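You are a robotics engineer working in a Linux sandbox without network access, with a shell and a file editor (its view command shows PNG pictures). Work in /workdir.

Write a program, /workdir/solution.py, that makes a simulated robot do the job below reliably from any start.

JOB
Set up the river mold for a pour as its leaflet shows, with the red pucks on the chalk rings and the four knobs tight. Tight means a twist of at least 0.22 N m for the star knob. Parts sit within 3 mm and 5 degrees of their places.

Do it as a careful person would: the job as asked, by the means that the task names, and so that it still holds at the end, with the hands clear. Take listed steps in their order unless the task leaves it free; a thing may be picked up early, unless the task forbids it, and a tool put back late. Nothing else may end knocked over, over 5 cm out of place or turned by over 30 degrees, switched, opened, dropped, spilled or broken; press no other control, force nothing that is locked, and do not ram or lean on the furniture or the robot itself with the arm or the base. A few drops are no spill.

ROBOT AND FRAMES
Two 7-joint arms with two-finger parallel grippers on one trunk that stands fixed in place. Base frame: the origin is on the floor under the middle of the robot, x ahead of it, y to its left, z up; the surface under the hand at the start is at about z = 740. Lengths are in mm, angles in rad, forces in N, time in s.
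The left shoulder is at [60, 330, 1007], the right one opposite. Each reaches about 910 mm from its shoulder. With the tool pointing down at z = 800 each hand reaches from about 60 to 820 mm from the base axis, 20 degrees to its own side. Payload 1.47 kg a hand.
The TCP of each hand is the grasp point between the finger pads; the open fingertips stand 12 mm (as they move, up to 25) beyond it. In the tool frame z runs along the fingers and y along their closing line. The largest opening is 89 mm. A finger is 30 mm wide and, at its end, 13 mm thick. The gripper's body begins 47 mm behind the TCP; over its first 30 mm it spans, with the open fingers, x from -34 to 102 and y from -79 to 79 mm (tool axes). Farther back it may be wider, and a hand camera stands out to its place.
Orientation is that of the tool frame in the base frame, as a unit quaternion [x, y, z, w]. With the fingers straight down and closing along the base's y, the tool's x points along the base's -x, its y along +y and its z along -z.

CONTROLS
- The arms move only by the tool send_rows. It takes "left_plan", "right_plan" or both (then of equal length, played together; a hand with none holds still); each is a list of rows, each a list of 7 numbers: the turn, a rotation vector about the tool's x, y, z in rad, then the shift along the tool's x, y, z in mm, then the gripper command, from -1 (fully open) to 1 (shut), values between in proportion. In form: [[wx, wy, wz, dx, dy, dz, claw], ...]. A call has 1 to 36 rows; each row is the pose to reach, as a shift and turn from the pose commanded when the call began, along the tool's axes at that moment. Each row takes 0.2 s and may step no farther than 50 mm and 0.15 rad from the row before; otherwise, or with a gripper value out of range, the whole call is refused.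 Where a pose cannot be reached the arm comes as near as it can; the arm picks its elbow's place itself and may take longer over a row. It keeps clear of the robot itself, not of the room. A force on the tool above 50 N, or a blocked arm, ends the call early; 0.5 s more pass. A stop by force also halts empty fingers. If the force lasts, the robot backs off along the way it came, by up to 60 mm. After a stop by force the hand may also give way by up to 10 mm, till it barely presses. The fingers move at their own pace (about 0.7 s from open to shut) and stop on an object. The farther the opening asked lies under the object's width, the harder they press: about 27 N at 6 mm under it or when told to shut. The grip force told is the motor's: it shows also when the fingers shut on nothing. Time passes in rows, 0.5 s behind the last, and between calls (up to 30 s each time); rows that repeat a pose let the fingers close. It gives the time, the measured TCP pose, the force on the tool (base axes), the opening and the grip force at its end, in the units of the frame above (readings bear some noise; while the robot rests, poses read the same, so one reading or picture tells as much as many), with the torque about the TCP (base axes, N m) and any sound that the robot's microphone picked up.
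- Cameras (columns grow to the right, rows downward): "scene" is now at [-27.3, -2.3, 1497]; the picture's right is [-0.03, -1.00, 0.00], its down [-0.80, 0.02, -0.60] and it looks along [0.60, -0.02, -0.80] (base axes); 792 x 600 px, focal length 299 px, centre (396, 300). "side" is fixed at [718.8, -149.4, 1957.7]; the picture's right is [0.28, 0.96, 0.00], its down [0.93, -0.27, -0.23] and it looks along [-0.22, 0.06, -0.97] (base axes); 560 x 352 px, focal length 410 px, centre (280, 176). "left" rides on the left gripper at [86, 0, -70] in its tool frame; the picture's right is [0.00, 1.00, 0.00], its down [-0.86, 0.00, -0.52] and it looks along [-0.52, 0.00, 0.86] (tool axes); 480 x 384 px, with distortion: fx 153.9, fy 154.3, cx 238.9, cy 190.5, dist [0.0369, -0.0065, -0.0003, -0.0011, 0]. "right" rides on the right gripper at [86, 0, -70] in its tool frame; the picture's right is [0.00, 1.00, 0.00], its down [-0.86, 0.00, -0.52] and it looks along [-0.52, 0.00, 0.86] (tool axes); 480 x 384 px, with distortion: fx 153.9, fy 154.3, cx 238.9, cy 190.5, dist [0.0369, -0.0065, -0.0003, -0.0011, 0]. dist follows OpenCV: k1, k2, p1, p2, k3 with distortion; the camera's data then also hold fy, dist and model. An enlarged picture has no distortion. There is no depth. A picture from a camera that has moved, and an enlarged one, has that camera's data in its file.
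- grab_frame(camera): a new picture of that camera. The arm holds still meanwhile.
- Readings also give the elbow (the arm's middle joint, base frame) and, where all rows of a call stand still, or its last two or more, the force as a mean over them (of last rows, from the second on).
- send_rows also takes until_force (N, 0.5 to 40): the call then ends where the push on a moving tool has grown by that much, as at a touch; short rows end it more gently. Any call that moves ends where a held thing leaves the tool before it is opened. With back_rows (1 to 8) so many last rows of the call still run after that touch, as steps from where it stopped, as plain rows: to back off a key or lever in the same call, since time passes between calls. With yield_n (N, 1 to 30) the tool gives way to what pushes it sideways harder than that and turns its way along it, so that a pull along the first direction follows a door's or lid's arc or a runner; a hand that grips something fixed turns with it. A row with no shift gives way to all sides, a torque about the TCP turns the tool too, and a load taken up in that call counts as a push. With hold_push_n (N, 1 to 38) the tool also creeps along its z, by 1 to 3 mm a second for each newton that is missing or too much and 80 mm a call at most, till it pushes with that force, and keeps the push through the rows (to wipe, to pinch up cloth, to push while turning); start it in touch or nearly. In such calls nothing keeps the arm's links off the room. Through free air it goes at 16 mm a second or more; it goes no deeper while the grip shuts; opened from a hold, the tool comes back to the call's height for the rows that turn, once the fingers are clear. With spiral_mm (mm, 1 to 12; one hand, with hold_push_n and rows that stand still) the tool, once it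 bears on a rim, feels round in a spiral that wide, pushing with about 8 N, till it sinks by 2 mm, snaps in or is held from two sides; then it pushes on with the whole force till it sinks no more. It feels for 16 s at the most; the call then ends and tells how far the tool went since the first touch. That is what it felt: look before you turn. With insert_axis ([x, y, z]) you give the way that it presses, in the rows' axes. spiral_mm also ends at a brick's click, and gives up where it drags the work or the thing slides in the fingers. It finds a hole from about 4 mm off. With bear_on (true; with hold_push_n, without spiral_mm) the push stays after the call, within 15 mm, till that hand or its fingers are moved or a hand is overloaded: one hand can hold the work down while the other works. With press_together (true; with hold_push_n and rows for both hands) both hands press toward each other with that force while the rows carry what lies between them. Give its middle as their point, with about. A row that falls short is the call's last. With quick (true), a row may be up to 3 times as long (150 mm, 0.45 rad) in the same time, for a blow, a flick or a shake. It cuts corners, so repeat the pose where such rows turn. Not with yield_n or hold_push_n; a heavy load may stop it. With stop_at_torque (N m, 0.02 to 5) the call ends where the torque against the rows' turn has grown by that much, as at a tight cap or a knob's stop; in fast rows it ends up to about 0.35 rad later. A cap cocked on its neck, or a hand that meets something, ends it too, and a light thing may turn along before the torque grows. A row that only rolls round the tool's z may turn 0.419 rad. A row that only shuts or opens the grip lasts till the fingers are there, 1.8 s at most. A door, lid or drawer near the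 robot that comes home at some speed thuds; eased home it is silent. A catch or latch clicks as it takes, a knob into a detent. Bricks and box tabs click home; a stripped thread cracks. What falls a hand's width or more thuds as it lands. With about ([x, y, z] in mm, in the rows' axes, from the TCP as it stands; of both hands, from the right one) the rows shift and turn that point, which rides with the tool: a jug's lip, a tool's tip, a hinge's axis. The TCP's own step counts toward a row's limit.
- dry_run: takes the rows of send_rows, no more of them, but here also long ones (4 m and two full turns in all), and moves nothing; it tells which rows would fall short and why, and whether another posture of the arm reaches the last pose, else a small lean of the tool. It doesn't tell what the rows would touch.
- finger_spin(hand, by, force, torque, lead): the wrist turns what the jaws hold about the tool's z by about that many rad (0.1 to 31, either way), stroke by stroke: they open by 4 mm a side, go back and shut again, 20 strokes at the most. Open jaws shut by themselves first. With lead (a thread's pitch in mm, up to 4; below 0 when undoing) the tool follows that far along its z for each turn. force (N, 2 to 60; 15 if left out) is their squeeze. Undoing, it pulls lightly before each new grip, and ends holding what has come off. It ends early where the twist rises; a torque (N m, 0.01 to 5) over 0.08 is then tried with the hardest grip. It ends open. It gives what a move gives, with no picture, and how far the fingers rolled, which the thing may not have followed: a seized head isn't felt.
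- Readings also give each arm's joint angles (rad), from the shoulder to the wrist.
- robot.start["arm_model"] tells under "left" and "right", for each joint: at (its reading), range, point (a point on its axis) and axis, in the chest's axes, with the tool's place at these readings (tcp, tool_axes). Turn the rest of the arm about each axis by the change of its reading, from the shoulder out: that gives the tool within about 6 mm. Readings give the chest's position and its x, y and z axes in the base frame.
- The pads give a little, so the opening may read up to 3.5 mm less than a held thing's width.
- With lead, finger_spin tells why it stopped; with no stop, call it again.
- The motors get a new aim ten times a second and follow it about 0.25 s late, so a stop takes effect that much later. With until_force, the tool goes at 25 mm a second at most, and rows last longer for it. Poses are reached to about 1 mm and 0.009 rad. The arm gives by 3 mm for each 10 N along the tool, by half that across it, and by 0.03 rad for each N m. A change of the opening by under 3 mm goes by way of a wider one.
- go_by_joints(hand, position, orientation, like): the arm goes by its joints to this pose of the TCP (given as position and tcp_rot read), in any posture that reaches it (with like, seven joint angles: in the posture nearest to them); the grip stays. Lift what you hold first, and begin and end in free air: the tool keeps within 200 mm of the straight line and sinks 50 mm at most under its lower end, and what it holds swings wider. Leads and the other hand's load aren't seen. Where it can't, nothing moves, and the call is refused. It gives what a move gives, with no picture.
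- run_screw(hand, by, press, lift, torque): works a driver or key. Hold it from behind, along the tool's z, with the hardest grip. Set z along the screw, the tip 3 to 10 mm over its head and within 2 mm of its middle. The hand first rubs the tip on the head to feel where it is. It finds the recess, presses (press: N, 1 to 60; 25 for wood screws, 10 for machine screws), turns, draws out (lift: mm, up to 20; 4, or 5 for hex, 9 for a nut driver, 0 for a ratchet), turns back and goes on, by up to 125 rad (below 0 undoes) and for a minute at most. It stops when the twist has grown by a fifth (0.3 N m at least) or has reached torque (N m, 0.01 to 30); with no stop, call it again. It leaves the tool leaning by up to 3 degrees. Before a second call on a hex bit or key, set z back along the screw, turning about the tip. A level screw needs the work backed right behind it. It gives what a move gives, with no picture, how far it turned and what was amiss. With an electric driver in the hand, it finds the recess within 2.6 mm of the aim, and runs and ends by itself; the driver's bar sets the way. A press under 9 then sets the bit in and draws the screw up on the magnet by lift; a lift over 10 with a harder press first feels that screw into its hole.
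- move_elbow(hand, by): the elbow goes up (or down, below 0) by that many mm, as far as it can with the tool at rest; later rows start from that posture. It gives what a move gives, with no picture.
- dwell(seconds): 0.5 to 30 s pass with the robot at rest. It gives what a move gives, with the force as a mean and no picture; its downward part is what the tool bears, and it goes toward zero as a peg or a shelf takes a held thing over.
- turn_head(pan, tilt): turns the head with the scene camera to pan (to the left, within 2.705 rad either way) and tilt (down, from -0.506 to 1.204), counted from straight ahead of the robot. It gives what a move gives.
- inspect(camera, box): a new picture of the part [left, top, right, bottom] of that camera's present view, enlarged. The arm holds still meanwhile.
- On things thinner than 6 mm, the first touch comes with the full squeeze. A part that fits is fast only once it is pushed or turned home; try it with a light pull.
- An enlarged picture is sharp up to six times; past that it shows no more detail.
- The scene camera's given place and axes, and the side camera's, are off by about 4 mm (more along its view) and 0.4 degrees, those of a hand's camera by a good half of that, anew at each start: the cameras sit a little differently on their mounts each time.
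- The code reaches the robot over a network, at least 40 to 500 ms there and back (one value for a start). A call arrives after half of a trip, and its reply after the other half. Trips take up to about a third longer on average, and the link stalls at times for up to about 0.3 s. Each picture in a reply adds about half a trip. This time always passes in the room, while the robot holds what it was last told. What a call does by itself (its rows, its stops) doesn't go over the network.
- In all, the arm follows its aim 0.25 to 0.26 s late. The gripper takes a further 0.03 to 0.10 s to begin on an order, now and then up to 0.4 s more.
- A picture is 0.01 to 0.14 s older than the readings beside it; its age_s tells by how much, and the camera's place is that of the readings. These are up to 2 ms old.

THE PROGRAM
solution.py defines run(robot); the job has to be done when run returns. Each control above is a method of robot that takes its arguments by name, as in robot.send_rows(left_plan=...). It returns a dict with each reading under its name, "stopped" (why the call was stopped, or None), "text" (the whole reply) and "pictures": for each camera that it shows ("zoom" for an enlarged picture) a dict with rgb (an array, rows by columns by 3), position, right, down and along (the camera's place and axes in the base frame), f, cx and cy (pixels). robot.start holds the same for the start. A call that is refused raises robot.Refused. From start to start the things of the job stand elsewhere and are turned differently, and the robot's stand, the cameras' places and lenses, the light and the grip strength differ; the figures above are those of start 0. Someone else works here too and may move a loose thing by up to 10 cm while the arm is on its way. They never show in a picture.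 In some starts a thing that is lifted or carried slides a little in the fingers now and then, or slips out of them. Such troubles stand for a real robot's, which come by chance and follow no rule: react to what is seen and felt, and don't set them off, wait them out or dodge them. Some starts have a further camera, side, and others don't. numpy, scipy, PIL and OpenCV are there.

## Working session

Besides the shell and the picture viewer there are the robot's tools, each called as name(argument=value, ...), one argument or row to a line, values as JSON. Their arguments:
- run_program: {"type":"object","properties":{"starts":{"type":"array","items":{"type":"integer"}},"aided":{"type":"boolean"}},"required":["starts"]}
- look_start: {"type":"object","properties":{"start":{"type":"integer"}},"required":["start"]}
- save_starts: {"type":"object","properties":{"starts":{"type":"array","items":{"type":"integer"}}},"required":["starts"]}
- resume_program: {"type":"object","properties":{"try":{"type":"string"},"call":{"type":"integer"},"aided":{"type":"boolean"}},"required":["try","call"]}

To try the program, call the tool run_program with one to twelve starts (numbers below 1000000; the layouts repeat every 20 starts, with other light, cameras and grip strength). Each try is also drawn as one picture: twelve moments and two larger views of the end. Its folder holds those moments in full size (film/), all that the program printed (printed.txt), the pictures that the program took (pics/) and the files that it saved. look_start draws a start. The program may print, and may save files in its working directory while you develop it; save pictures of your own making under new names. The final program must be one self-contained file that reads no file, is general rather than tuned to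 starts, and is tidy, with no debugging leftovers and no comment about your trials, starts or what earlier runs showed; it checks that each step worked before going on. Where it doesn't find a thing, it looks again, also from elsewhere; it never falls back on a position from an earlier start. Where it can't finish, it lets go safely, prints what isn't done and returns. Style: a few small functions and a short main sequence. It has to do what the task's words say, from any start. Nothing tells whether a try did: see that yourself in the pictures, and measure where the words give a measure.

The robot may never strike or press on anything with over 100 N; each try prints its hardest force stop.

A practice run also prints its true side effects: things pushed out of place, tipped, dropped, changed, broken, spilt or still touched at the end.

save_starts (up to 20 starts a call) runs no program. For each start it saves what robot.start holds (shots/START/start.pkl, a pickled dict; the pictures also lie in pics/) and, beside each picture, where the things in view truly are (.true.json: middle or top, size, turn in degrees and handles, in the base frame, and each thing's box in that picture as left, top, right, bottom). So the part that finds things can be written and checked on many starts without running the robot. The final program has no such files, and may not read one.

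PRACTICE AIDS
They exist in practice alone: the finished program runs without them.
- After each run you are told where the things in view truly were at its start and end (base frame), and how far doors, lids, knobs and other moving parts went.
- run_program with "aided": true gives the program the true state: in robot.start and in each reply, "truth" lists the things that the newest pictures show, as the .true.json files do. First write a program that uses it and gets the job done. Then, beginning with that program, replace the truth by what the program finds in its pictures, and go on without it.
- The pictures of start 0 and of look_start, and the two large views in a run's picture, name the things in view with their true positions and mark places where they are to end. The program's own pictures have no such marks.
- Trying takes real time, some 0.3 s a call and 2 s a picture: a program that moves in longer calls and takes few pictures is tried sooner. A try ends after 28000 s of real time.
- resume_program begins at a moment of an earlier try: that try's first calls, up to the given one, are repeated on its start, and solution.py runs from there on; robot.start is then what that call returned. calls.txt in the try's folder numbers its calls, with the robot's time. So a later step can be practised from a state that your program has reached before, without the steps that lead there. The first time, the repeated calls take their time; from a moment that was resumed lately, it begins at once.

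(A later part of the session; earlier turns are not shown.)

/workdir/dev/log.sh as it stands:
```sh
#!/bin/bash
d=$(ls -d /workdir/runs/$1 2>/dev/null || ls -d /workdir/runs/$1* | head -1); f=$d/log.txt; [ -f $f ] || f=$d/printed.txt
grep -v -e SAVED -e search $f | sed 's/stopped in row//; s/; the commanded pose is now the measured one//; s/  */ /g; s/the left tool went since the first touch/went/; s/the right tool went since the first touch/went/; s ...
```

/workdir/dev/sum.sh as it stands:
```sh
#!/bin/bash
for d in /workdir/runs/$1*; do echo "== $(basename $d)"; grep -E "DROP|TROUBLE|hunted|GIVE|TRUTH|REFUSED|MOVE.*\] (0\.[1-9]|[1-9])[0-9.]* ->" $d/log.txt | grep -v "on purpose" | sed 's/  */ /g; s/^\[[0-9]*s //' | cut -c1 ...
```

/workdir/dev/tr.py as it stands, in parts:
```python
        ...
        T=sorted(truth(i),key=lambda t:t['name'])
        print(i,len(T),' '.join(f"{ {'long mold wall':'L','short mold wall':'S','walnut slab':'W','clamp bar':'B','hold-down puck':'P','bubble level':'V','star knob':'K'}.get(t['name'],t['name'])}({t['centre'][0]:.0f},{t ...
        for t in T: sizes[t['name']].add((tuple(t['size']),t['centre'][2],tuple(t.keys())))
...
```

```bash
cd /workdir; dev/log.sh 030_start64 | grep -E "head|plate" | head -4; for s in 64 72; do echo; echo == $s; dev/log.sh 030_start$s | sed -n '/DROP/,$p' | grep -E "DROP|TROUBLE|hunted|TRUTH|MOVE|width" | sed 's/^\[[0-9]*s //; s/hold-down //' | cut -c1-120; done
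```

```text
[8s #5] plate [507.93 -28.82 746.99] [np.float64(0.92), np.float64(0.978), np.float64(0.561), np.float64(0.554), np.float64(0.55), np.float64(0.556)]
[88s #30] mold [514.43 -28.92 759. ] 0.001562951475192029 head [ 1.61 -2.34 -6.65 11.04 -2.31 -3.11]
[88s #30] head share 0.99

== 64
#426] DROP puck [ 15.77 22.82 137.5 ]
#427] TROUBLE Trouble('dropped on purpose')
#458] hunted puck 0.99 [513.82 21.16 769.45] 0.0 141
#458] TRUTH puck [-1.43 48.92 11. ] 27.0 tilt 0
#458] MOVE puck right [513.82 21.16 780.45] 0.0 -> [ 444.89 -319.03 762. ] 12.3
#469] width 25.8
#486] MOVE puck right [ 444.8 -319.01 762. ] 0.0 -> [469.69 46.08 803. ] 4.6
#498] width 25.9
#502] DROP puck [ 18.57 49.82 137.4 ]
#503] TROUBLE Trouble('dropped on purpose')
#531] hunted puck 1.12 [509.13 -12.51 771.94] 1.57 159
#531] TRUTH puck [-4.43 15.92 13. ] -160.0 tilt 90
#531] MOVE puck right [513. -22.8 771.94] 1.57 -> [ 455.74 -320.82 752.99] 8.2
#543] width 22.5
#562] TROUBLE Trouble('a puck does not stand upright where it was let go')
#583] hunted puck 1.18 [ 445.22 -319.41 753.1 ] 1.57 172
#583] TRUTH puck [ -69.43 -291.08 -6. ] -103.0 tilt 90
#583] MOVE puck right [ 455.98 -321.7 753.1 ] 1.57 -> [ 584.89 -318.81 768. ] 2.9
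#595] width 25.5
#613] MOVE puck right [ 585.6 -320.1 762. ] 0.0 -> [469.69 46.08 803. ] 4.7
#627] width 26.1
#663] MOVE puck right [468.02 46.73 803. ] 0.0 -> [469.69 46.08 803. ] 8.0
#675] width 25.7

== 72
#338] DROP puck [-27.57 63.28 137.2 ]
#339] TROUBLE Trouble('dropped on purpose')
#370] hunted puck 0.89 [559.64 -64.66 769.23] 1.57 115
#370] TRUTH puck [-5.87 13.78 13. ] 1.0 tilt 90
#370] MOVE puck left [559.04 -53.68 769.23] 1.57 -> [634.36 222.18 752.99] 9.1
#383] width 23.0
#400] TROUBLE Trouble('a puck does not stand upright where it was let go')
#425] hunted puck 1.11 [636.49 212.29 753.1 ] 1.57 128
#425] TRUTH puck [ 70.13 289.78 -6. ] 3.0 tilt 90
#425] MOVE puck left [755.75 368.51 762. ] 0.0 -> [609.33 -3.69 803. ] 5.0
#436] width 25.9
#467] MOVE puck right [611.18 -3.36 803. ] 0.0 -> [609.33 -3.69 803. ] 8.9
#482] width 26.2
#504] MOVE puck right [758.82 79.92 762. ] 0.0 -> [ 564.77 -368.78 762. ] 7.5
#517] width 26.0
#535] MOVE puck right [ 563.44 -369.1 762. ] 0.0 -> [ 609.7 -153.69 803. ] 4.7
#548] width 25.8
#552] DROP puck [ 34.83 -64.02 138.3 ]
#553] TROUBLE Trouble('dropped on purpose')
#581] hunted puck 1.01 [ 599.94 -128.94 791.57] 0.0 174
#581] TRUTH puck [ 70.13 289.78 -6. ] 3.0 tilt 90
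#581] MOVE puck right [ 599.94 -128.94 802.57] 0.0 -> [ 609.7 -153.69 803. ] 4.8
#592] width 25.9
#613] MOVE puck left [637.07 201.31 753.1 ] 1.57 -> [494.97 211.25 768. ] 3.0
#629] width 26.0
#649] MOVE puck left [494.62 212.99 762. ] 0.0 -> [520.31 -4.25 803. ] 4.5
#663] width 26.2
#667] DROP puck [-28.97 72.98 138. ]
#668] TROUBLE Trouble('dropped on purpose')
#699] hunted puck 1.03 [560.4 -62.73 773.14] 1.57 204
#699] TRUTH puck [-3.87 14.78 13. ] -179.0 tilt 90
#699] MOVE puck right [560.29 -51.73 773.14] 1.57 -> [ 494.66 -357.75 752.99] 6.7
#711] width 22.3
#728] TROUBLE Trouble('a puck does not stand upright where it was let go')
#755] hunted puck 1.12 [ 494.52 -368.51 753.1 ] 1.57 218
#755] TRUTH puck [ -70.87 -291.22 -6. ] 180.0 tilt 90
#755] TROUBLE Trouble('a place is out of reach')
#773] hunted puck 1.09 [ 495.12 -369.39 753.1 ] 1.57 221
#773] TRUTH puck [ -70.87 -291.22 -6. ] 180.0 tilt 90
#782] TRUTH puck [ -70.87 -291.22 -6. ] 180.0 tilt 90
```

```bash
cd /workdir; cat build.sh; wc -l src/*.py; ls; ls runs 2>/dev/null | tail
```

```text
#!/bin/bash
# build.sh [extra.py] -> solution.py with debug lines;  build.sh final -> without
cd /workdir/src
if [ "$1" = final ]; then cat a_geom.py b_vision.py c_arm.py d_bench.py e_*.py f_*.py | grep -v '#DBG' > ../solution.py
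else cat a_geom.py dbg.py b_vision.py c_arm.py d_bench.py e_*.py f_*.py $1 > ../solution.py; fi
python3 -m py_compile ../solution.py && wc -l ../solution.py
   235 src/a_geom.py
   326 src/b_vision.py
   182 src/c_arm.py
   337 src/d_bench.py
    44 src/dbg.py
   373 src/e_1plan.py
   224 src/e_2handle.py
   116 src/f_main.py
    18 src/x1.py
    34 src/x2.py
    41 src/x3.py
    21 src/x4.py
    20 src/x5.py
    28 src/x6.py
  1999 total
__pycache__
build.sh
dev
pics
runs
shots
solution.py
src
start0
028_start70
028_start71
029_start64
029_start72
029_start73
029_start74
030_start64
030_start72
x_cases
x_near
```

```bash
cd /workdir; cat src/a_geom.py src/c_arm.py
```

```text
"""Sets up the river mold: walls, slabs, pucks, clamp bars, knobs and level, in the leaflet's order.

Lengths are in mm and angles in rad. A pose is a 4 x 4 matrix. A part's frame lies in the middle of
its top face with x along the part; the mold's frame lies in the middle of the base plate's top face,
with y along the plate and the level's pocket toward -x.
"""
import collections
import contextlib
import functools
import itertools
import math
import random

import cv2
import numpy as np
from scipy.interpolate import PchipInterpolator
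from scipy.optimize import least_squares
from scipy.spatial import cKDTree
from scipy.spatial.transform import Rotation

PI = math.pi
TABLE = 740.0
ROOMY = 25.0
UP = np.array([0.0, 0.0, 1.0])


# ---------------------------------------------------------------- poses

def pose(position=(0, 0, 0), turn=(0, 0, 0)):
    matrix = np.eye(4)
    matrix[:3, :3] = Rotation.from_rotvec(turn).as_matrix()
    matrix[:3, 3] = position
    return matrix


def flat(x=0.0, y=0.0, z=0.0, yaw=0.0):
    return pose((x, y, z), (0, 0, yaw))


def nudged(frame, step):
    """The frame shifted by step[:3] and turned by step[3:], in its own axes."""
    return frame @ pose(step[:3], step[3:])


def offset(frame, other):
    """The step that leads from one frame to the other."""
    between = inverse(frame) @ other
    return np.r_[between[:3, 3], Rotation.from_matrix(between[:3, :3]).as_rotvec()]


def inverse(frame):
    return np.linalg.inv(frame)


def carry_points(frame, points):
    return np.asarray(points) @ frame[:3, :3].T + frame[:3, 3]


def raised(frame, by):
    return flat(z=by) @ frame


def yaw_of(frame):
    return math.atan2(frame[1, 0], frame[0, 0])


def tilt_of(frame):
    return math.acos(np.clip(frame[2, 2], -1, 1))


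def wrap(angle, period=2 * PI):
    return (angle + period / 2) % period - period / 2


def norm(vectors):
    return np.linalg.norm(vectors, axis=-1)


def apart(frame, other):
    return norm(frame[:2, 3] - other[:2, 3])


def box(frame, low, high):
    """A solid: the pose of its middle and its half sizes."""
    low, high = np.array(low, float), np.array(high, float)
    return frame @ pose((low + high) / 2), np.abs(high - low) / 2


# ---------------------------------------------------------------- the kit

def rectangle(half_x, half_y):
    return np.array([(-half_x, -half_y), (half_x, -half_y), (half_x, half_y), (-half_x, half_y)], float)


def circle(radius, x=0.0, y=0.0, count=24):
    angles = np.arange(count) * 2 * PI / count
    return np.c_[x + radius * np.cos(angles), y + radius * np.sin(angles)]


def along_outline(outline, spacing):
    """Points along a closed outline and its direction at each."""
    points, directions = [], []
    for start, end in zip(outline, np.roll(outline, -1, axis=0)):
        length = norm(end - start)
        count = max(1, round(length / spacing), 3 * (length > 10))
        points += [start + (end - start) * (i + 0.5) / count for i in range(count)]
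        directions += [(end - start) / length] * count
    return np.array(points), np.array(directions)


def prism_edges(outline, depth, rounding):
    """Points on a prism's edges, each as: place, direction, the normals of its two faces, and whether it
    is rounded, so that it shows only against what lies behind it."""
    edges, size = [], np.abs(outline).max()
    for point, way in zip(*along_outline(outline, np.interp(size, (20, 160), (2, 6)))):
        outward = np.array([way[1], -way[0], 0])
        for z, face in ((0, UP), (-depth, -UP)):
            edges.append((*(*point, z) - 0.3 * rounding * (outward + face), *way, 0, *face, *outward, rounding > 0))
    ways = np.roll(outline, -1, axis=0) - outline
    for corner, before, after in zip(outline, np.roll(ways, 1, axis=0), ways):
        is_round, turn = size < 30, np.linalg.det([before, after]) / norm(before) / norm(after)
        if turn > 0.2 and (is_round or min(norm(before), norm(after)) > 10):
            faces = [np.array([way[1], -way[0], 0]) / norm(way) for way in (before, after)]
            edges += [(*corner, -z, *UP, *faces[0], *faces[1], is_round) for z in np.arange(3, depth - 2, 4)]
    return edges


def drawn_edges(outline, z=0.0, face=UP):
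    spacing = np.interp(np.ptp(outline, axis=0).max(), (40, 320), (2, 6))
    return [(*point, z, *way, 0, *face, *face, False) for point, way in zip(*along_outline(outline, spacing))]


def prism_skin(outline, depth):
    """Evenly spread points on a prism's faces, each with its normal."""
    pitch = np.interp(np.abs(outline).max(), (20, 160), (2, 5))
    grid = itertools.product(*[np.arange(side.min() + pitch / 2, side.max(), pitch) for side in outline.T])
    skin = [(x, y, z, *face) for x, y in grid if cv2.pointPolygonTest(np.float32(outline), (x, y), False) > 0
            for z, face in ((0, UP), (-depth, -UP))]
    return skin + [(*point, -z, way[1], -way[0], 0) for point, way in zip(*along_outline(outline, pitch))
                   for z in np.arange(pitch / 2, depth, pitch)]


class Shape:
    """A prism, with its colours (the top's first) and the points of its edges that a camera may see."""

    def __init__(self, name, outline, height, colours, stands_out, period, marks=(), spots=(), side=None, rounding=0.0):
        self.name, self.outline, self.height, self.period = name, np.array(outline, float), height, period
        self.colours, self.stands_out = np.reshape(colours, (-1, 3)), np.array(stands_out, np.float32)
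        self.half, self.side = np.abs(self.outline).max(axis=0), side or height
        self.is_long, self.reach = self.half[0] > 30, math.hypot(*self.half, height)
        self.levers = np.maximum((height / 2, self.half[0], self.half[0]), self.half[1])
        self.middle = pose((0, 0, -height / 2))
        self.spots = np.array(spots, float).reshape(-1, 2)
        rim, ways = along_outline(self.outline, 1.0)
        self.rim, self.outward = cKDTree(rim), ways[:, ::-1] * (1, -1)
        self.edges = np.array(sum(marks, prism_edges(self.outline, self.side, rounding)), float)
        self.skin = np.array(prism_skin(self.outline, self.side))
        self.points, self.ways = self.edges[:, :3], self.edges[:, 3:6]

    def shown_from(self, eye, chosen=slice(None)):
        """Which edge points show to a camera at that place in the shape's frame."""
        edges = self.edges[chosen]
        rays = eye[..., None, :] - edges[:, :3]
        a, b = [np.einsum("...ij,ij->...i", rays, face) / norm(rays) for face in (edges[:, 6:9], edges[:, 9:12])]
        return (np.maximum(a, b) > 0.03) & ~((edges[:, 12] > 0) & (np.minimum(a, b) > 0.1))

    def corners(self, frame, margin=0.0):
        x, y = self.half + margin
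        return carry_points(frame, list(itertools.product((-x, x), (-y, y), (margin, -self.height - margin))))

    def flipped(self, frame):
        """The pose with top and bottom exchanged."""
        return frame @ pose((0, 0, -self.side), (0, PI, 0))

    def solid(self, frame):
        return box(frame, (*-self.half, -self.height), (*self.half, 0))

    def clearance(self, frame, points):
        """How far the points keep from the shape."""
        local = carry_points(inverse(frame @ self.middle), points)
        local = local[(np.abs(local) < np.r_[self.half, self.height / 2] + ROOMY).all(axis=1)]
        beside, nearest = self.rim.query(local[:, :2])
        beside *= np.sign(((local[:, :2] - self.rim.data[nearest]) * self.outward[nearest]).sum(axis=1))
        return np.maximum(beside, np.abs(local[:, 2]) - self.height / 2).min(initial=ROOMY)


def long_wall_outline():
    notched = [(155, 6), (142.6, 6), (142.6, 2), (129.4, 2), (129.4, 6)]
    return [(-155, -6), (155, -6)] + notched + [(-x, y) for x, y in reversed(notched)]


def slab_outline():
    widths = {-129: 44.2, -100: 42.2, -75: 38.3, -44: 33.4, -20: 36.8, 0: 43.4, 22: 46.7,
              52: 46.0, 80: 46.6, 100: 43.2, 129: 35.0}
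    x = np.linspace(129, -129, 44)
    live_edge = np.c_[x, PchipInterpolator(list(widths), list(widths.values()))(x) - 23.4]
    return [(-129, -23.4), (129, -23.4), *live_edge]


def knob_outline():
    angles = np.arange(40) * 2 * PI / 40
    return (14.9 + 2.5 * np.sin(5 * angles))[:, None] * np.c_[np.cos(angles), np.sin(angles)]


def groove_outline():
    quarter = [(72.6, 155.6), (59.4, 155.6), (59.4, 142.6)]
    half = quarter + [(-x, y) for x, y in reversed(quarter)]
    return np.array(half + [(-x, -y) for x, y in half])


BRIGHT, REDDISH = (0.33, 0.33, 0.33), (1.5, -1.5, 0)
PLATE = Shape("base plate", rectangle(112, 168), 19, (1, 1, 1), BRIGHT, 2 * PI, side=18,
              marks=map(drawn_edges, [groove_outline(), rectangle(59.4, 129.4), circle(13.6, -93)]))
LONG_WALL = Shape("long wall", long_wall_outline(), 44, (1.1, 1.1, 1.1), BRIGHT, 2 * PI,
                  spots=[(x, 4) for x in (-139, -136, -133, 133, 136, 139)])
SHORT_WALL = Shape("short wall", rectangle(63.5, 6), 44, (1.1, 1.1, 1.1), BRIGHT, PI)
SLAB = Shape("slab", slab_outline(), 22, (0.51, 0.38, 0.3), REDDISH, 2 * PI,
             marks=[drawn_edges(circle(r, x, -8.3)) for x in (-75, 75) for r in (13.9, 15.3)],
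             spots=[circle(14.6, x, -8.3) for x in (-75, 75)])
PUCK = Shape("puck", circle(13.1), 22, [(0.86, 0.28, 0.26), (0.5, 0.11, 0.1)], REDDISH, 0, rounding=1.5)
BAR = Shape("clamp bar", rectangle(106, 13), 16, (0.91, 0.77, 0.6), (1, 0, -0.3), PI,
            marks=[drawn_edges(circle(5, x, count=12), *face) for x in (-90, 90) for face in ((0, UP), (-16, -UP))],
            spots=[circle(2, x) for x in (-90, 90)])
KNOB = Shape("knob", knob_outline(), 20, [(0.19, 0.2, 0.19), (0.6, 0.42, 0.15)], (0, -1.5, 0), 2 * PI / 5, side=10,
             marks=[drawn_edges(circle(5, count=16)), *[drawn_edges(circle(r), -20, -UP) for r in (4, 8.5)]])
KNOB.skin = np.vstack([KNOB.skin, np.array(prism_skin(circle(8.5), 10)) - (0, 0, 10, 0, 0, 0)])
LEVEL = Shape("level", circle(13.1), 15, [(0.94, 0.98, 0.33), (0.85, 0.72, 0.15)], (0.6, 0.6, -1.2), 0, rounding=1.5,
              marks=[drawn_edges(circle(r)) for r in (4.9, 5.5)], spots=circle(2))
STUD = Shape("stud", circle(4, count=12), 72.5, (0.8, 0.8, 0.8), BRIGHT, 0)
NUT = Shape("nut", circle(7.5, count=12), 44, (0.8, 0.8, 0.8), BRIGHT, 0)
LEAFLET_FOOT = Shape("leaflet", rectangle(210, 12), 1, (1, 1, 1), BRIGHT, PI)
WALLS = (LONG_WALL, SHORT_WALL)
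TWO_FACED = (*WALLS, PUCK, BAR)
KIT = {LONG_WALL: 2, SHORT_WALL: 2, SLAB: 2, PUCK: 4, BAR: 2, KNOB: 4, LEVEL: 1}


# ---------------------------------------------------------------- the robot

class Trouble(Exception):
    """A step did not work."""


HAND_CAMERA = pose((85.6, 0, -70), (0, -0.5440, 0)) @ flat(yaw=PI / 2)
UPPER_ARM, FOREARM, WRIST_SIDE, WRIST_DROP = 297.7, 351.2, 76.0, 247.0
OPEN = 89.0


def tip_beyond(opening):
    """How far the fingertips stand beyond the TCP."""
    return np.interp(opening, (0, 18, 36, 53, 71, 89), (24.8, 25.2, 24.5, 23.2, 19.8, 12.5))


def hand_boxes(opening):
    """The gripper as pairs of corners in the tool frame; the camera comes last."""
    inner, tip = opening / 2, tip_beyond(opening)
    finger = [(15, 0, 13, 40, 0), (16, -2, 17, 52, 38), (16, 0, 32, 72, 50)]
    boxes = [((-x, side * (inner + y0), tip - z0), (x, side * (inner + y1), tip - z1))
             for x, y0, y1, z0, z1 in finger for side in (-1, 1)]
    return boxes + [((-7, -87, -95), (7, 87, -46)), ((-30, -50, -150), (30, 50, -49)),
                    ((-42, -42, -290), (42, 42, -100)), ((-68, -30, -160), (-30, 30, -78)),
                    ((50, -20, -130), (104, 20, -54))]


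@functools.lru_cache(maxsize=64)
def hand_points(opening):
    """Points on the gripper's underside and on its edges."""
    points = []
    for index, (low, high) in enumerate(hand_boxes(opening)):
        pitch = 4 if index < 2 else 8
        x, y = np.meshgrid(*[np.linspace(a, b, int(abs(b - a) / pitch) + 2) for a, b in zip(low[:2], high[:2])])
        points.append(np.c_[x.ravel(), y.ravel(), np.full(x.size, high[2])])
        points += [[(a, b, z) for a in (low[0], high[0]) for b in np.linspace(low[1], high[1], 3)]
                   for z in np.arange(low[2], high[2], 20)]
    return np.vstack(points)


def pointing_down(position, yaw):
    """The tool pose with the fingers straight down and the hand camera toward the yaw."""
    return flat(*position, yaw) @ pose(turn=(PI, 0, 0))


def backed(tool, by):
    """The tool drawn back by that much: unless it is level, as steeply upward as the fingers let it."""
    way = UP - tool[2, 1] * tool[:3, 1] if tool[2, 2] < -0.3 else -tool[:3, 2]
    return pose(by * way / norm(way)) @ tool


class Camera:
    def __init__(self, robot, name):
        self.robot, self.name = robot, name
        self.lens = robot.start["pictures"][name]
        self.mount, self.white = np.eye(4), np.full(3, 210.0)

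    def shoot(self, frame, points):
        """An enlarged picture that holds the points, with the camera at about that frame."""
        size = np.array(self.lens["rgb"].shape[1::-1])
        local = carry_points(inverse(frame), points)
        rays = np.clip(local[:, :2] / np.maximum(local[:, 2:], 1), -1.7, 1.7)
        rays *= 1 + self.lens.get("dist", [0])[0] * np.minimum(norm(rays), 1.2)[:, None] ** 2
        pixels = np.clip(rays * self.lens["f"] + (self.lens["cx"], self.lens["cy"]), 0, size)
        low, high = pixels.min(axis=0), pixels.max(axis=0)
        half = np.maximum((high - low) / 2, size / 12)
        middle = np.clip((low + high) / 2, half, size - half)
        reply = self.robot.inspect(camera=self.name, box=[int(v) for v in (*(middle - half), *(middle + half))])
        DBG.pic(self.name, reply)  #DBG
        return Picture(reply["pictures"]["zoom"], self.mount, self.white)


class Arm:
    def __init__(self, robot, side):
        self.robot, self.side = robot, side
        self.sign = 1 if side == "left" else -1
        self.shoulder = np.array([60.0, 330.0 * self.sign, 1007.0])
        self.camera = Camera(robot, side)
        self.opening, self.parked, self.task = OPEN, False, None
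        self.read(robot.start)

    def read(self, reply):
        DBG.reply(self, reply)  #DBG
        self.pose = pose(reply[self.side + "_position"], Rotation.from_quat(reply[self.side + "_tcp_rot"]).as_rotvec())
        self.width = reply[self.side + "_width"]
        self.force = np.array(reply.get(self.side + "_mean force", reply[self.side + "_wrist_force"]))  #DBG
        self.text = reply["text"]  #DBG
        self.elbow = np.array(reply[self.side + "_elbow"])
        self.stopped = reply["stopped"]

    @property
    def is_holding(self):
        return self.opening == 0 and self.width > 5

    def rows(self, steps, **options):
        claw = float(np.clip(1 - 2 * self.opening / OPEN, -1, 1))
        plan = [[*map(float, step[3:]), *map(float, step[:3]), claw] for step in steps]
        self.read(self.robot.send_rows(**{self.side + "_plan": plan}, **options))

    def move(self, target, pace=25.0, **options):
        """Goes straight to the target; tells whether it got there without a stop."""
        step = offset(self.pose, target)
        count = min(int(max(norm(step[:3]) / pace, norm(step[3:]) / 0.1)) + 1, 36)
        self.rows([step * (i + 1) / count for i in range(count)], **options)
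        return not self.stopped

    def open_to(self, opening):
        self.opening = opening
        self.rows([np.zeros(6)])

    def posture(self, target, slack=10.0):
        """The joint angles, with the elbow on top, that reach the target; None if it is out of reach."""
        axis = target[:3, 2]
        toward = target[:3, 3] - WRIST_DROP * axis - self.shoulder
        azimuth = math.atan2(toward[1], toward[0])
        radial = np.array([math.cos(azimuth), math.sin(azimuth), 0])
        ahead = radial - (radial @ axis) * axis
        wrist = toward - WRIST_SIDE * ahead / norm(ahead)
        span = norm(wrist)
        roll = math.atan2(target[:3, 1] @ ahead, target[:3, 0] @ ahead)
        if not 200 < span < UPPER_ARM + FOREARM - slack or abs(roll) > PI - 0.2:
            return None
        lift = math.acos((UPPER_ARM ** 2 + span ** 2 - FOREARM ** 2) / (2 * UPPER_ARM * span))
        bend = math.acos((span ** 2 - UPPER_ARM ** 2 - FOREARM ** 2) / (2 * UPPER_ARM * FOREARM))
        shoulder, elbow = math.atan2(wrist @ radial, wrist[2]) - lift - 0.177, bend + 0.4
        return np.array([-self.sign * azimuth, shoulder, 0, elbow, 0,
                         PI - shoulder - elbow - math.asin(axis @ radial), self.sign * roll])

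    def drawn_in(self, target):
        """The target, moved toward the shoulder and turned as far as it takes to reach it."""
        inward = (self.shoulder - target[:3, 3]) * (1, 1, 0)
        for distance, turn in itertools.product(range(0, 400, 3), (0, 0.1, -0.1, 0.25)):
            nearer = pose(inward / norm(inward) * distance) @ target @ flat(yaw=turn)
            if self.posture(nearer, 8) is not None:
                return nearer
        import traceback; DBG.say('OUT OF REACH', self.side, repr(target.tolist()), repr(self.pose.tolist()), traceback.format_stack())  #DBG
        raise Trouble("a place is out of reach")

    def between(self, start, end, share):
        """A pose on the arc round the shoulder from start to end; it arches upward if the tool's lean changes."""
        ends = []
        for frame in (start, end):
            x, y, z = frame[:3, 3] - self.shoulder
            local = flat(yaw=-math.atan2(y, x)) @ frame
            tilt = Rotation.align_vectors([local[:3, 2]], [-UP])[0].as_rotvec()
            ends.append(np.array([math.atan2(y, x), math.hypot(x, y), z, yaw_of(pose(turn=-tilt) @ local), *tilt]))
        azimuth, radius, z, yaw, *tilt = ends[0] + share * (ends[1] - ends[0])
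        z += min(100, 130 * abs(tilt_of(start) - tilt_of(end))) * math.sin(PI * share)
        return flat(*self.shoulder, azimuth) @ pose((radius, 0, z), tilt) @ pointing_down((0, 0, 0), yaw)

    def swing(self, target):
        """Goes to the target by the joints, in legs, from and to free air."""
        start, self.parked = self.pose, False
        legs = int(norm(target[:3, 3] - start[:3, 3]) / 450 + abs(tilt_of(start) - tilt_of(target)) / 0.4) + 1
        for leg in range(legs):
            goal = self.drawn_in(self.between(start, target, (leg + 1) / legs))
            try:
                self.read(self.robot.go_by_joints(hand=self.side, position=goal[:3, 3].tolist(),
                                                  orientation=Rotation.from_matrix(goal[:3, :3]).as_quat().tolist(),
                                                  like=self.posture(goal, 0).tolist()))
            except self.robot.Refused:
                DBG.say('REFUSED swing', self.pose[:3, 3], self.pose[:3, 2], goal[:3, 3], goal[:3, 2], self.posture(goal, 0))  #DBG
                if self.move(self.drawn_in(self.between(start, target, (leg + 0.5) / legs))):
                    self.move(goal)
            if self.stopped:
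                return False
        return True

    def look(self, points):
        picture = self.camera.shoot(self.pose @ HAND_CAMERA, points)
        self.pose = picture.given @ inverse(HAND_CAMERA)
        picture.arm_solids = self.solids()
        return picture

    def solids(self):
        """What the arm hides from a camera."""
        wrist = carry_points(self.pose, (0, 0, -WRIST_DROP))
        forearm = pose(self.elbow, Rotation.align_vectors([wrist - self.elbow], [UP])[0].as_rotvec())
        return [box(self.pose, *corners) for corners in hand_boxes(self.width)] + [
            box(forearm, (-55, -55, -50), (55, 55, norm(wrist - self.elbow) + 30))]
```

```bash
cd /workdir; cat src/e_1plan.py
```

```text
# ---------------------------------------------------------------- choosing a move

GROOVE, POCKET, WALL_TOP, THREAD = 6.0, 5.5, 38.0, 7.0
SLAB_GAP = 19.0
SLAB_WIDTHS = ((30, 46.7), (39, 46.6), (47, 46.4), (56, 46.4), (-36, 37), (-44, 35), (-52, 36.3))
LEANS = (0.25, 0.5, 0.75, 0.9)
PINCHES = ((0, 16), (0, 10), (0.6, 14), (0.6, 10))
MEETING = (430, 0, TABLE + 205)


class Seat:
    """A place for a part. It is let go at the landing; the last entry mm of its way there are narrow."""

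    def __init__(self, frame, entry=0.0, shift=(0, 0, 0), play=(3, 3, 5)):
        self.frame, self.entry, self.landing, self.play = frame, entry, frame @ pose(shift), np.array(play)

    def has(self, part, slack=1.0):
        """Whether the part is in this place."""
        shift = carry_points(inverse(self.frame), part.frame[:3, 3])
        turn = wrap(yaw_of(part.frame) - yaw_of(self.frame), part.shape.period) if part.shape.is_long else 0
        return norm(shift / self.play) < slack and max(abs(turn), tilt_of(part.frame)) < 0.06 * slack


def seats_for(bench, shape):
    """Where the leaflet shows the parts of this shape."""
    mold, sides = bench.mold, (1, -1)
    if shape is LONG_WALL:
        return [Seat(mold @ flat(66 * s, 0, WALL_TOP, s * PI / 2), GROOVE) for s in sides]
    if shape is SHORT_WALL:
        return [Seat(mold @ flat(0, 136 * s, WALL_TOP), shape.height) for s in sides]
    if shape is SLAB:
        return [Seat(mold @ flat(36.4 * s, 0, 22, s * PI / 2), WALL_TOP, (0, SLAB_GAP, 0), (2.8, 1.5, 6))
                for s in sides]
    if shape is PUCK:
        slabs = [nudged(seat.frame, sum((offset(seat.frame, part.frame) for part in bench.parts if part.shape is SLAB
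                                         and seat.has(part, 3)), np.zeros(6)) * (0.5, 0.5, 0, 0, 0, 0.5))
                 for seat in seats_for(bench, SLAB)]
        play = min(1.3 + 0.1 * bench.setbacks[PUCK], 2.1)
        return [Seat(slab @ flat(x, -8.3, 22), WALL_TOP - 22, play=(play, play, 6))
                for slab in slabs for x in (75, -75)]
    if shape is BAR:
        return [Seat(mold @ flat(0, 75 * s, 60), STUD.height - 44) for s in sides]
    if shape is KNOB:
        return [Seat(mold @ flat(x, y, 80), STUD.height - 60 - THREAD, (0, 0, THREAD), (5, 5, 5)) for x, y in STUDS]
    return [Seat(mold @ flat(-93, 0, shape.height - POCKET), POCKET - 2.5, (0, 0, 2.5))]


def empty_seats(bench, shape):
    seated = [part for part in bench.parts if part.shape is shape and part.is_seated]
    return [seat for seat in seats_for(bench, shape) if not any(seat.has(part, 5) for part in seated)]


class Hold:
    """A way to grip a part: the fingertips' pose in its frame, its width there, and how deep they reach."""

    def __init__(self, tips, width, depth, cost=0.0):
        self.tool, self.width, self.depth, self.cost = tips @ pose((0, 0, -tip_beyond(width))), width, depth, cost


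def top_hold(width, depth, x=0.0, y=0.0, yaw=0.0, lean=0.0, cost=0.0):
    tips = flat(x, y, -depth, yaw) @ pose((11 * math.sin(lean), 0, 15 * math.sin(lean)), (PI, 0, 0))
    return Hold(tips @ pose(turn=(0, lean, 0)), width, depth, cost + 8 * lean)


def holds_for(shape, lean=0.0):
    """Holds from the top. A lean is for far parts, and for the level, so that the knuckles pass the knobs."""
    def depth(upright):
        return min(shape.height - 3, 28) if lean else upright

    if shape in WALLS:
        return [top_hold(12, depth(deep), x, 0, yaw, lean, abs(x) / 12 + (24 - deep))
                for x in (0, 15, -15, 30, -30) for deep in (24, 12) for yaw in (0, PI)]
    if shape is SLAB:
        return [top_hold(width, depth(deep), x, width / 2 - 23.4, yaw, lean, abs(x) / 30 + (17 - deep) / 3)
                for x, width in SLAB_WIDTHS for yaw in (0, PI) for deep in (17, 12)]
    if shape is BAR:
        return [top_hold(26, depth(12.5), x, lean=lean, cost=abs(x) / 12) for x in (0, 20, -20, 40, -40)]
    if shape is KNOB:
        return [top_hold(35, depth(13), yaw=yaw, lean=lean) for yaw in np.arange(6) * PI / 15]
    if shape is PUCK:
        return [top_hold(26, depth(13), x, lean=lean, cost=abs(x) / 3) for x in (0, 4, -4)]
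    return [top_hold(26, 10.5, lean=lean or 0.43)]


def touches_for(part):
    """Holds that only bear on the part from straight above, to drag it."""
    shape = part.shape
    middle, points = (part.frame @ shape.middle)[:2, 3], carry_points(part.frame, shape.points)
    top = points[norm(points[:, :2] - middle) < 45, 2].max()
    tips = [pointing_down((*middle, top), yaw_of(part.frame) + turn) for turn in (PI / 2, -PI / 2)]
    return [Hold(inverse(part.frame) @ frame, 50 * shape.is_long, 0) for frame in tips]


def facing_holds(shape, face):
    """Holds from a part's top (face 1) or bottom (face -1) that leave room for a hand from the other face."""
    if shape is SLAB:
        depth, places = 17, [(x, width / 2 - 23.4, yaw, width) for x, width in SLAB_WIDTHS for yaw in (0, PI)]
    else:
        depth = shape.height / 2 - 1
        places = [(0, 0, yaw, 26 + 9 * face * (shape is KNOB)) for yaw in np.arange(6) * PI / 15]
    z, downward = face * (shape.height / 2 - depth), pose(turn=(PI * (face > 0), 0, 0))
    return [Hold(shape.middle @ flat(x, y, z, yaw) @ downward, width, depth, abs(x) / 10)
            for x, y, yaw, width in places]


def side_holds(shape):
    """Holds on a long part that lies on its side; they leave its middle to the other hand."""
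    depth = min(2 * shape.half[1] - 3, 20)
    return [Hold(shape.middle @ pose((x, side * (shape.half[1] - depth), 0), (side * PI / 2, 0, 0)) @ flat(yaw=yaw),
                 shape.height, depth) for x in (45, -45) for side in (1, -1) for yaw in (0, PI)]


def turning_holds(shape):
    """Holds on the middle of a round part, about which the hand turns it up."""
    leans = (-0.6, -0.3, 0, 0.3, 0.6, 0.9, 1.05)
    return [Hold(shape.middle @ flat(yaw=yaw) @ pose(turn=(PI, 0, 0)) @ pose(turn=(0, lean, 0)) @ pose((0, 0, past)),
                 holds_for(shape)[0].width, 22, (5 - past) / 2)
            for yaw in np.arange(0, shape.period or 0.1, 0.32) for lean in leans for past in (5, 3, 1.5, 0)]


def pinches(part):
    """Holds on a small part, however it lies. Fingers that lean reach into the river with their corners alone."""
    middle, skin = (part.frame @ part.shape.middle)[:2, 3], carry_points(part.frame, part.shape.skin[:, :3])
    for yaw, x, (lean, depth) in itertools.product(np.arange(24) * PI / 12, (0, 4, -4), PINCHES):
        lowest = pointing_down((*middle, skin[:, 2].max() - depth), yaw) @ flat(x)
        _, across, below = carry_points(inverse(lowest), skin).T
        low, high = across[below < 0].min(), across[below < 0].max()
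        tips = lowest @ pose((0, (low + high) / 2, 0), (0, lean, 0)) @ flat(15 * bool(lean))
        yield Hold(inverse(part.frame) @ tips, high - low, depth, (np.ptp(across) - depth + abs(x)) / 3 + 3 * lean)


def same_ways(shape, frame):
    """The poses in which the shape looks as it does in this one."""
    ways = [frame @ flat(yaw=yaw) for yaw in np.arange(0, 2 * PI - 0.01, shape.period or PI / 18)]
    return ways + [shape.flipped(way) for way in ways if shape in TWO_FACED and tilt_of(frame) > 1]


class Stance:
    """An arm's hold on a part at one place, with the opening at which the fingers pass and what it costs."""

    def __init__(self, bench, arm, part, frame, hold, plays):
        self.arm, self.frame, self.hold, self.cost, self.roll = arm, frame, hold, math.inf, 0.0
        self.tool = frame @ hold.tool
        wrist = carry_points(self.tool, (0, 0, -WRIST_DROP))
        is_steep = self.tool[2, 2] < (-0.45 if hold.depth else -0.99) or self.tool[2, 3] > SAFE_Z + 50
        joints = arm.posture(raised(self.tool, 35), 9) if is_steep else None
        if joints is None or abs(joints[6]) > PI - 0.4 or norm(wrist[:2] - arm.shoulder[:2] * (1, -1)) < 250:
            return
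        self.roll = joints[6]
        for play in plays:
            points = carry_points(self.tool, hand_points(hold.width + 2 * play))
            room = bench.clearance(points, part) if points[:, 2].min() > TABLE + 1.5 else 0
            cost = 4 * max(0, 5 - min(room, play)) ** 2 / 9 + max(0, 10 - room) / 10
            if room > 1 and cost < self.cost:
                self.cost, self.opening = cost, hold.width + 2 * play
        self.cost += 0.5 * (arm.posture(raised(self.tool, 60), 35) is None) + 5 * abs(self.tool[2, 1])


class Move:
    """Takes a part from one stance to another: at a seat, at a free spot, or by the other hand, which
    carries it to one of the onward spots."""

    def __init__(self, part, pick, place, seat, onward=()):
        self.part, self.pick, self.place, self.seat = part, pick, place, seat
        self.arm, self.hold, self.in_hand, self.onward = pick.arm, pick.hold, None, onward
        facing = place.tool[0, 0] if part.shape not in (LONG_WALL, SLAB) else 1
        self.cost = pick.cost + place.cost + self.hold.cost + 0.25 * abs(pick.roll - place.roll) + 0.7 * (1 - facing)

    @property
    def starts_in_seat(self):
        """Whether the part need not be lifted: a leaning wall, a puck beside its ring or a knob on its stud."""
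        if not (self.seat and self.seat.entry and self.part.shape in (*WALLS, PUCK, KNOB)):
            return False
        return Seat(self.seat.frame, play=(0.8, 3, 1.3)).has(self.part, 7)

    @property
    def load(self):
        return self.part.shape.corners(inverse(self.hold.tool))


def stances(bench, arm, part, frame, hold, plays=(7, 5, 3)):
    """The arm's stances with this hold on a part in this pose."""
    found = [Stance(bench, arm, part, way, hold, plays) for way in same_ways(part.shape, frame)]
    return [stance for stance in found if stance.cost < math.inf]


def moves_to(bench, part, seats, holds):
    """The moves that take the part to one of the seats."""
    moves = []
    for arm, hold in itertools.product(bench.arms, holds):
        picks = stances(bench, arm, part, part.frame, hold)
        for seat in seats if picks else ():
            for place in stances(bench, arm, part, seat.landing, hold, (2.6,)):
                moves += [Move(part, pick, place, seat) for pick in picks
                          if hold.depth or abs(wrap(yaw_of(pick.frame) - yaw_of(place.frame))) < 0.15]
    return moves


def free_spots(bench, part):
    """Places in and around the mold where the part can stand for a while with room about it."""
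    shape, spots = part.shape, []
    if shape in WALLS:
        spots += [(0, y, 0, yaw) for y in ((0,) if shape is LONG_WALL else (-50, 0, 50)) for yaw in (PI / 2, -PI / 2)]
    spots += [(x, y * side, -PLATE.height, yaw) for x in (-70, 0, 70) for y in (225, 290) for side in (1, -1)
              for yaw in ((0, PI / 2, PI) if shape.is_long else (0,))]
    for x, y, z, yaw in spots:
        frame = bench.mold @ flat(x, y, z + shape.height, yaw)
        if bench.is_free(shape, frame, part, 18):
            yield Seat(frame)


def spots_beside(bench, part):
    """Places nearby to which the part can be dragged."""
    for angle in np.arange(8) * PI / 4:
        for distance in (8, 16, 24, 32, 40):
            frame = flat(distance * math.cos(angle), distance * math.sin(angle)) @ part.frame
            if not bench.is_free(part.shape, frame, part, 3 * (distance > 8)):
                break
            if distance in (24, 40) and frame[0, 3] > bench.mold[0, 3] - PLATE.half[0]:
                yield Seat(frame)


@contextlib.contextmanager
def supposing(part, frame):
    home, part.frame = part.frame, frame
    yield
    part.frame = home


def useful(part, spots, onward):
    """The spots, best first, from which there are onward moves for the part."""
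    costs = {}
    for spot in list(spots):
        with supposing(part, spot.frame):
            costs[spot] = min((move.cost for move in onward()), default=math.inf)
    return sorted((spot for spot in costs if costs[spot] < math.inf), key=costs.get)


def offers(bench, part, spots):
    """Moves that hold out a part which lies on its side or its top, so that its top faces the other hand."""
    holds, angle = (facing_holds(part.shape, -1), PI / 2) if part.is_overturned else (side_holds(part.shape), PI / 4)
    for arm, hold in itertools.product(bench.arms, holds):
        frame = pose(MEETING, (-arm.sign * angle, 0, 0)) @ pointing_down((0, 0, 0), 0) @ inverse(hold.tool)
        for pick in stances(bench, arm, part, part.frame, hold) if tilt_of(frame) < angle + 0.1 else ():
            yield Move(part, pick, Stance(bench, arm, part, frame, hold, (7,)), None, spots)


def takeovers(bench, offer):
    """The other hand's moves that take the offered part, clear of the giving hand's fingers."""
    shape, giver = offer.part.shape, offer.arm
    holds = facing_holds(shape, 1) if giver.pose[2, 2] > -0.3 else holds_for(shape)
    for move in moves_to(bench, offer.part, offer.onward, holds):
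        is_beside = abs(move.pick.tool[0, 3] - giver.pose[0, 3]) > 55
        is_across = abs(move.pick.tool[:3, 1] @ giver.pose[:3, 1]) < 0.12
        if move.arm is not giver and (is_beside or is_across):
            yield move


def spots_as_it_lies(part, spots):
    """The spots, for a part that is brought there without being righted."""
    middle = (part.frame @ part.shape.middle)[:2, 3]
    lowest = carry_points(part.frame, part.shape.skin[:, :3])[:, 2].min()
    return [Seat(flat(*spot.frame[:2, 3], TABLE, yaw) @ flat(*-middle, -lowest) @ part.frame)
            for spot in spots for yaw in (0, PI / 3, -PI / 3)]


def plucks(bench, part, spots):
    """Moves that pinch a small part where there is little room and bring it to one of the spots."""
    for arm, hold in itertools.product(bench.arms, pinches(part)):
        pick = Stance(bench, arm, part, part.frame, hold, (5, 3))
        for spot in spots if pick.cost < math.inf else ():
            yield Move(part, pick, Stance(bench, arm, part, spot.frame, hold, (5,)), spot)


def can_be_dragged(bench, part):
    lies_low = part.corners()[:, 2].min() < bench.mold[2, 3] + 3 and (part.has_toppled or part.shape not in WALLS)
    return lies_low and moves_to(bench, part, [Seat(part.frame)], touches_for(part))


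def lies_on_top(bench, part):
    return (part.frame @ part.shape.middle)[2, 3] > bench.mold[2, 3] + 25


def lies_in_river(bench, part):
    place = carry_points(inverse(bench.mold), (part.frame @ part.shape.middle)[:3, 3])
    return not part.shape.is_long and (np.abs(place) < (60, 130, 25)).all()


def detours(bench, part):
    """Lists of moves, the plainest first, that bring the part to where a hand can take it to a seat."""
    shape = part.shape
    seats = empty_seats(bench, shape) if part.has_toppled or lies_on_top(bench, part) else vacant_seats(bench, part)
    spots = useful(part, free_spots(bench, part), lambda: moves_to(bench, part, seats, holds_for(shape)))

    def lifts(places):
        if not part.has_toppled:
            return moves_to(bench, part, places, holds_for(shape))
        if shape.is_long or part.is_overturned:
            return offers(bench, part, spots)
        return moves_to(bench, part, [Seat(spot.frame, shift=(0, 0, 6)) for spot in spots[:4]], turning_holds(shape))

    if not lies_in_river(bench, part):
        yield lifts(spots)
    if not shape.is_long:
        yield plucks(bench, part, useful(part, spots_as_it_lies(part, spots[:2]), lambda: lifts(spots[:2]))[:2])
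    beside = list(spots_beside(bench, part)) if can_be_dragged(bench, part) else []
    for spot in useful(part, beside, lambda: lifts(seats + spots[:2])):
        yield moves_to(bench, part, [spot], touches_for(part))
    for lean in LEANS:
        yield moves_to(bench, part, spots, holds_for(shape, lean))
    if tilt_of(part.frame) > 0.1 or lies_in_river(bench, part):
        yield moves_to(bench, part, [spot for spot in beside if apart(spot.frame, part.frame) > 30], touches_for(part))


def vacant_seats(bench, part):
    """The part's empty seats in which no other loose part lies in the way."""
    others = [other for other in bench.parts if not other.is_seated and other is not part]
    body = part.shape.skin[:, :3] - 2 * part.shape.skin[:, 3:]
    return [seat for seat in empty_seats(bench, part.shape)
            if all(other.shape.clearance(other.frame, carry_points(seat.landing, body)) > 0 for other in others)]


def direct_moves(bench, parts):
    """Lists of moves to the seats. A slab that lies in the mold already is drawn against its wall, and a puck
    that stands beside a ring is set on that ring."""
    shape = parts[0].shape
    for part, seat in itertools.product(parts, empty_seats(bench, shape)):
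        if shape is SLAB and Seat(seat.frame, play=(8, 26, 8)).has(part):
            lag = 1 + apart(part.frame, seat.frame) / 13
            yield moves_to(bench, part, [Seat(seat.frame, shift=(0, -lag, 0))], touches_for(part))
    moves = [move for part in parts if not part.has_toppled
             for move in moves_to(bench, part, vacant_seats(bench, part), holds_for(shape))]
    yield [move for move in moves if shape is PUCK and move.starts_in_seat]
    yield moves


def first_move(bench, *lists):
    """The best move with a clear way, from the first list that has one; after setbacks, not always the same."""
    for moves in itertools.chain(*lists):
        for move in sorted(moves, key=lambda m: m.cost + min(bench.setbacks[m.part.shape], 4) * random.random()):
            start, end = [bench.aloft(stance.tool, move.load) for stance in (move.pick, move.place)]
            if move.cost < math.inf and bench.way_is_clear(move.arm, start, end, move.load):
                return move
    return None


def within_reach(bench, part):
    return any(stances(bench, arm, part, part.frame, hold)
               for lean in (0, *LEANS) for hold in holds_for(part.shape, lean) for arm in bench.arms)


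def is_covered(bench, part):
    return not bench.is_free(part.shape, raised(part.frame, 12), part)


def choose_move(bench, shape):
    """The next move for a part of this shape. Another part goes first if it has fallen on the mold, or if the
    move would shut it in."""
    parts = [part for part in bench.loose(shape) if not is_covered(bench, part)] or bench.loose(shape)
    if not parts:
        raise Trouble(f"a {shape.name} is not to be found")
    strays = [part for other in KIT for part in bench.loose(other)
              if lies_in_river(bench, part) or other is not shape and lies_on_top(bench, part)]
    move = first_move(bench, *[detours(bench, part) for part in strays], direct_moves(bench, parts),
                      *[detours(bench, part) for part in parts if part not in strays])
    if move is None:
        raise Trouble(f"no hand finds a way to bring a {shape.name} to its place")
    with supposing(move.part, move.place.frame):
        shut_in = [part for part in bench.parts if not part.is_seated and part is not move.part
                   and apart(part.frame, move.place.frame) < 320 and not within_reach(bench, part)]
    return first_move(bench, *[detours(bench, part) for part in shut_in if within_reach(bench, part)]) or move
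```

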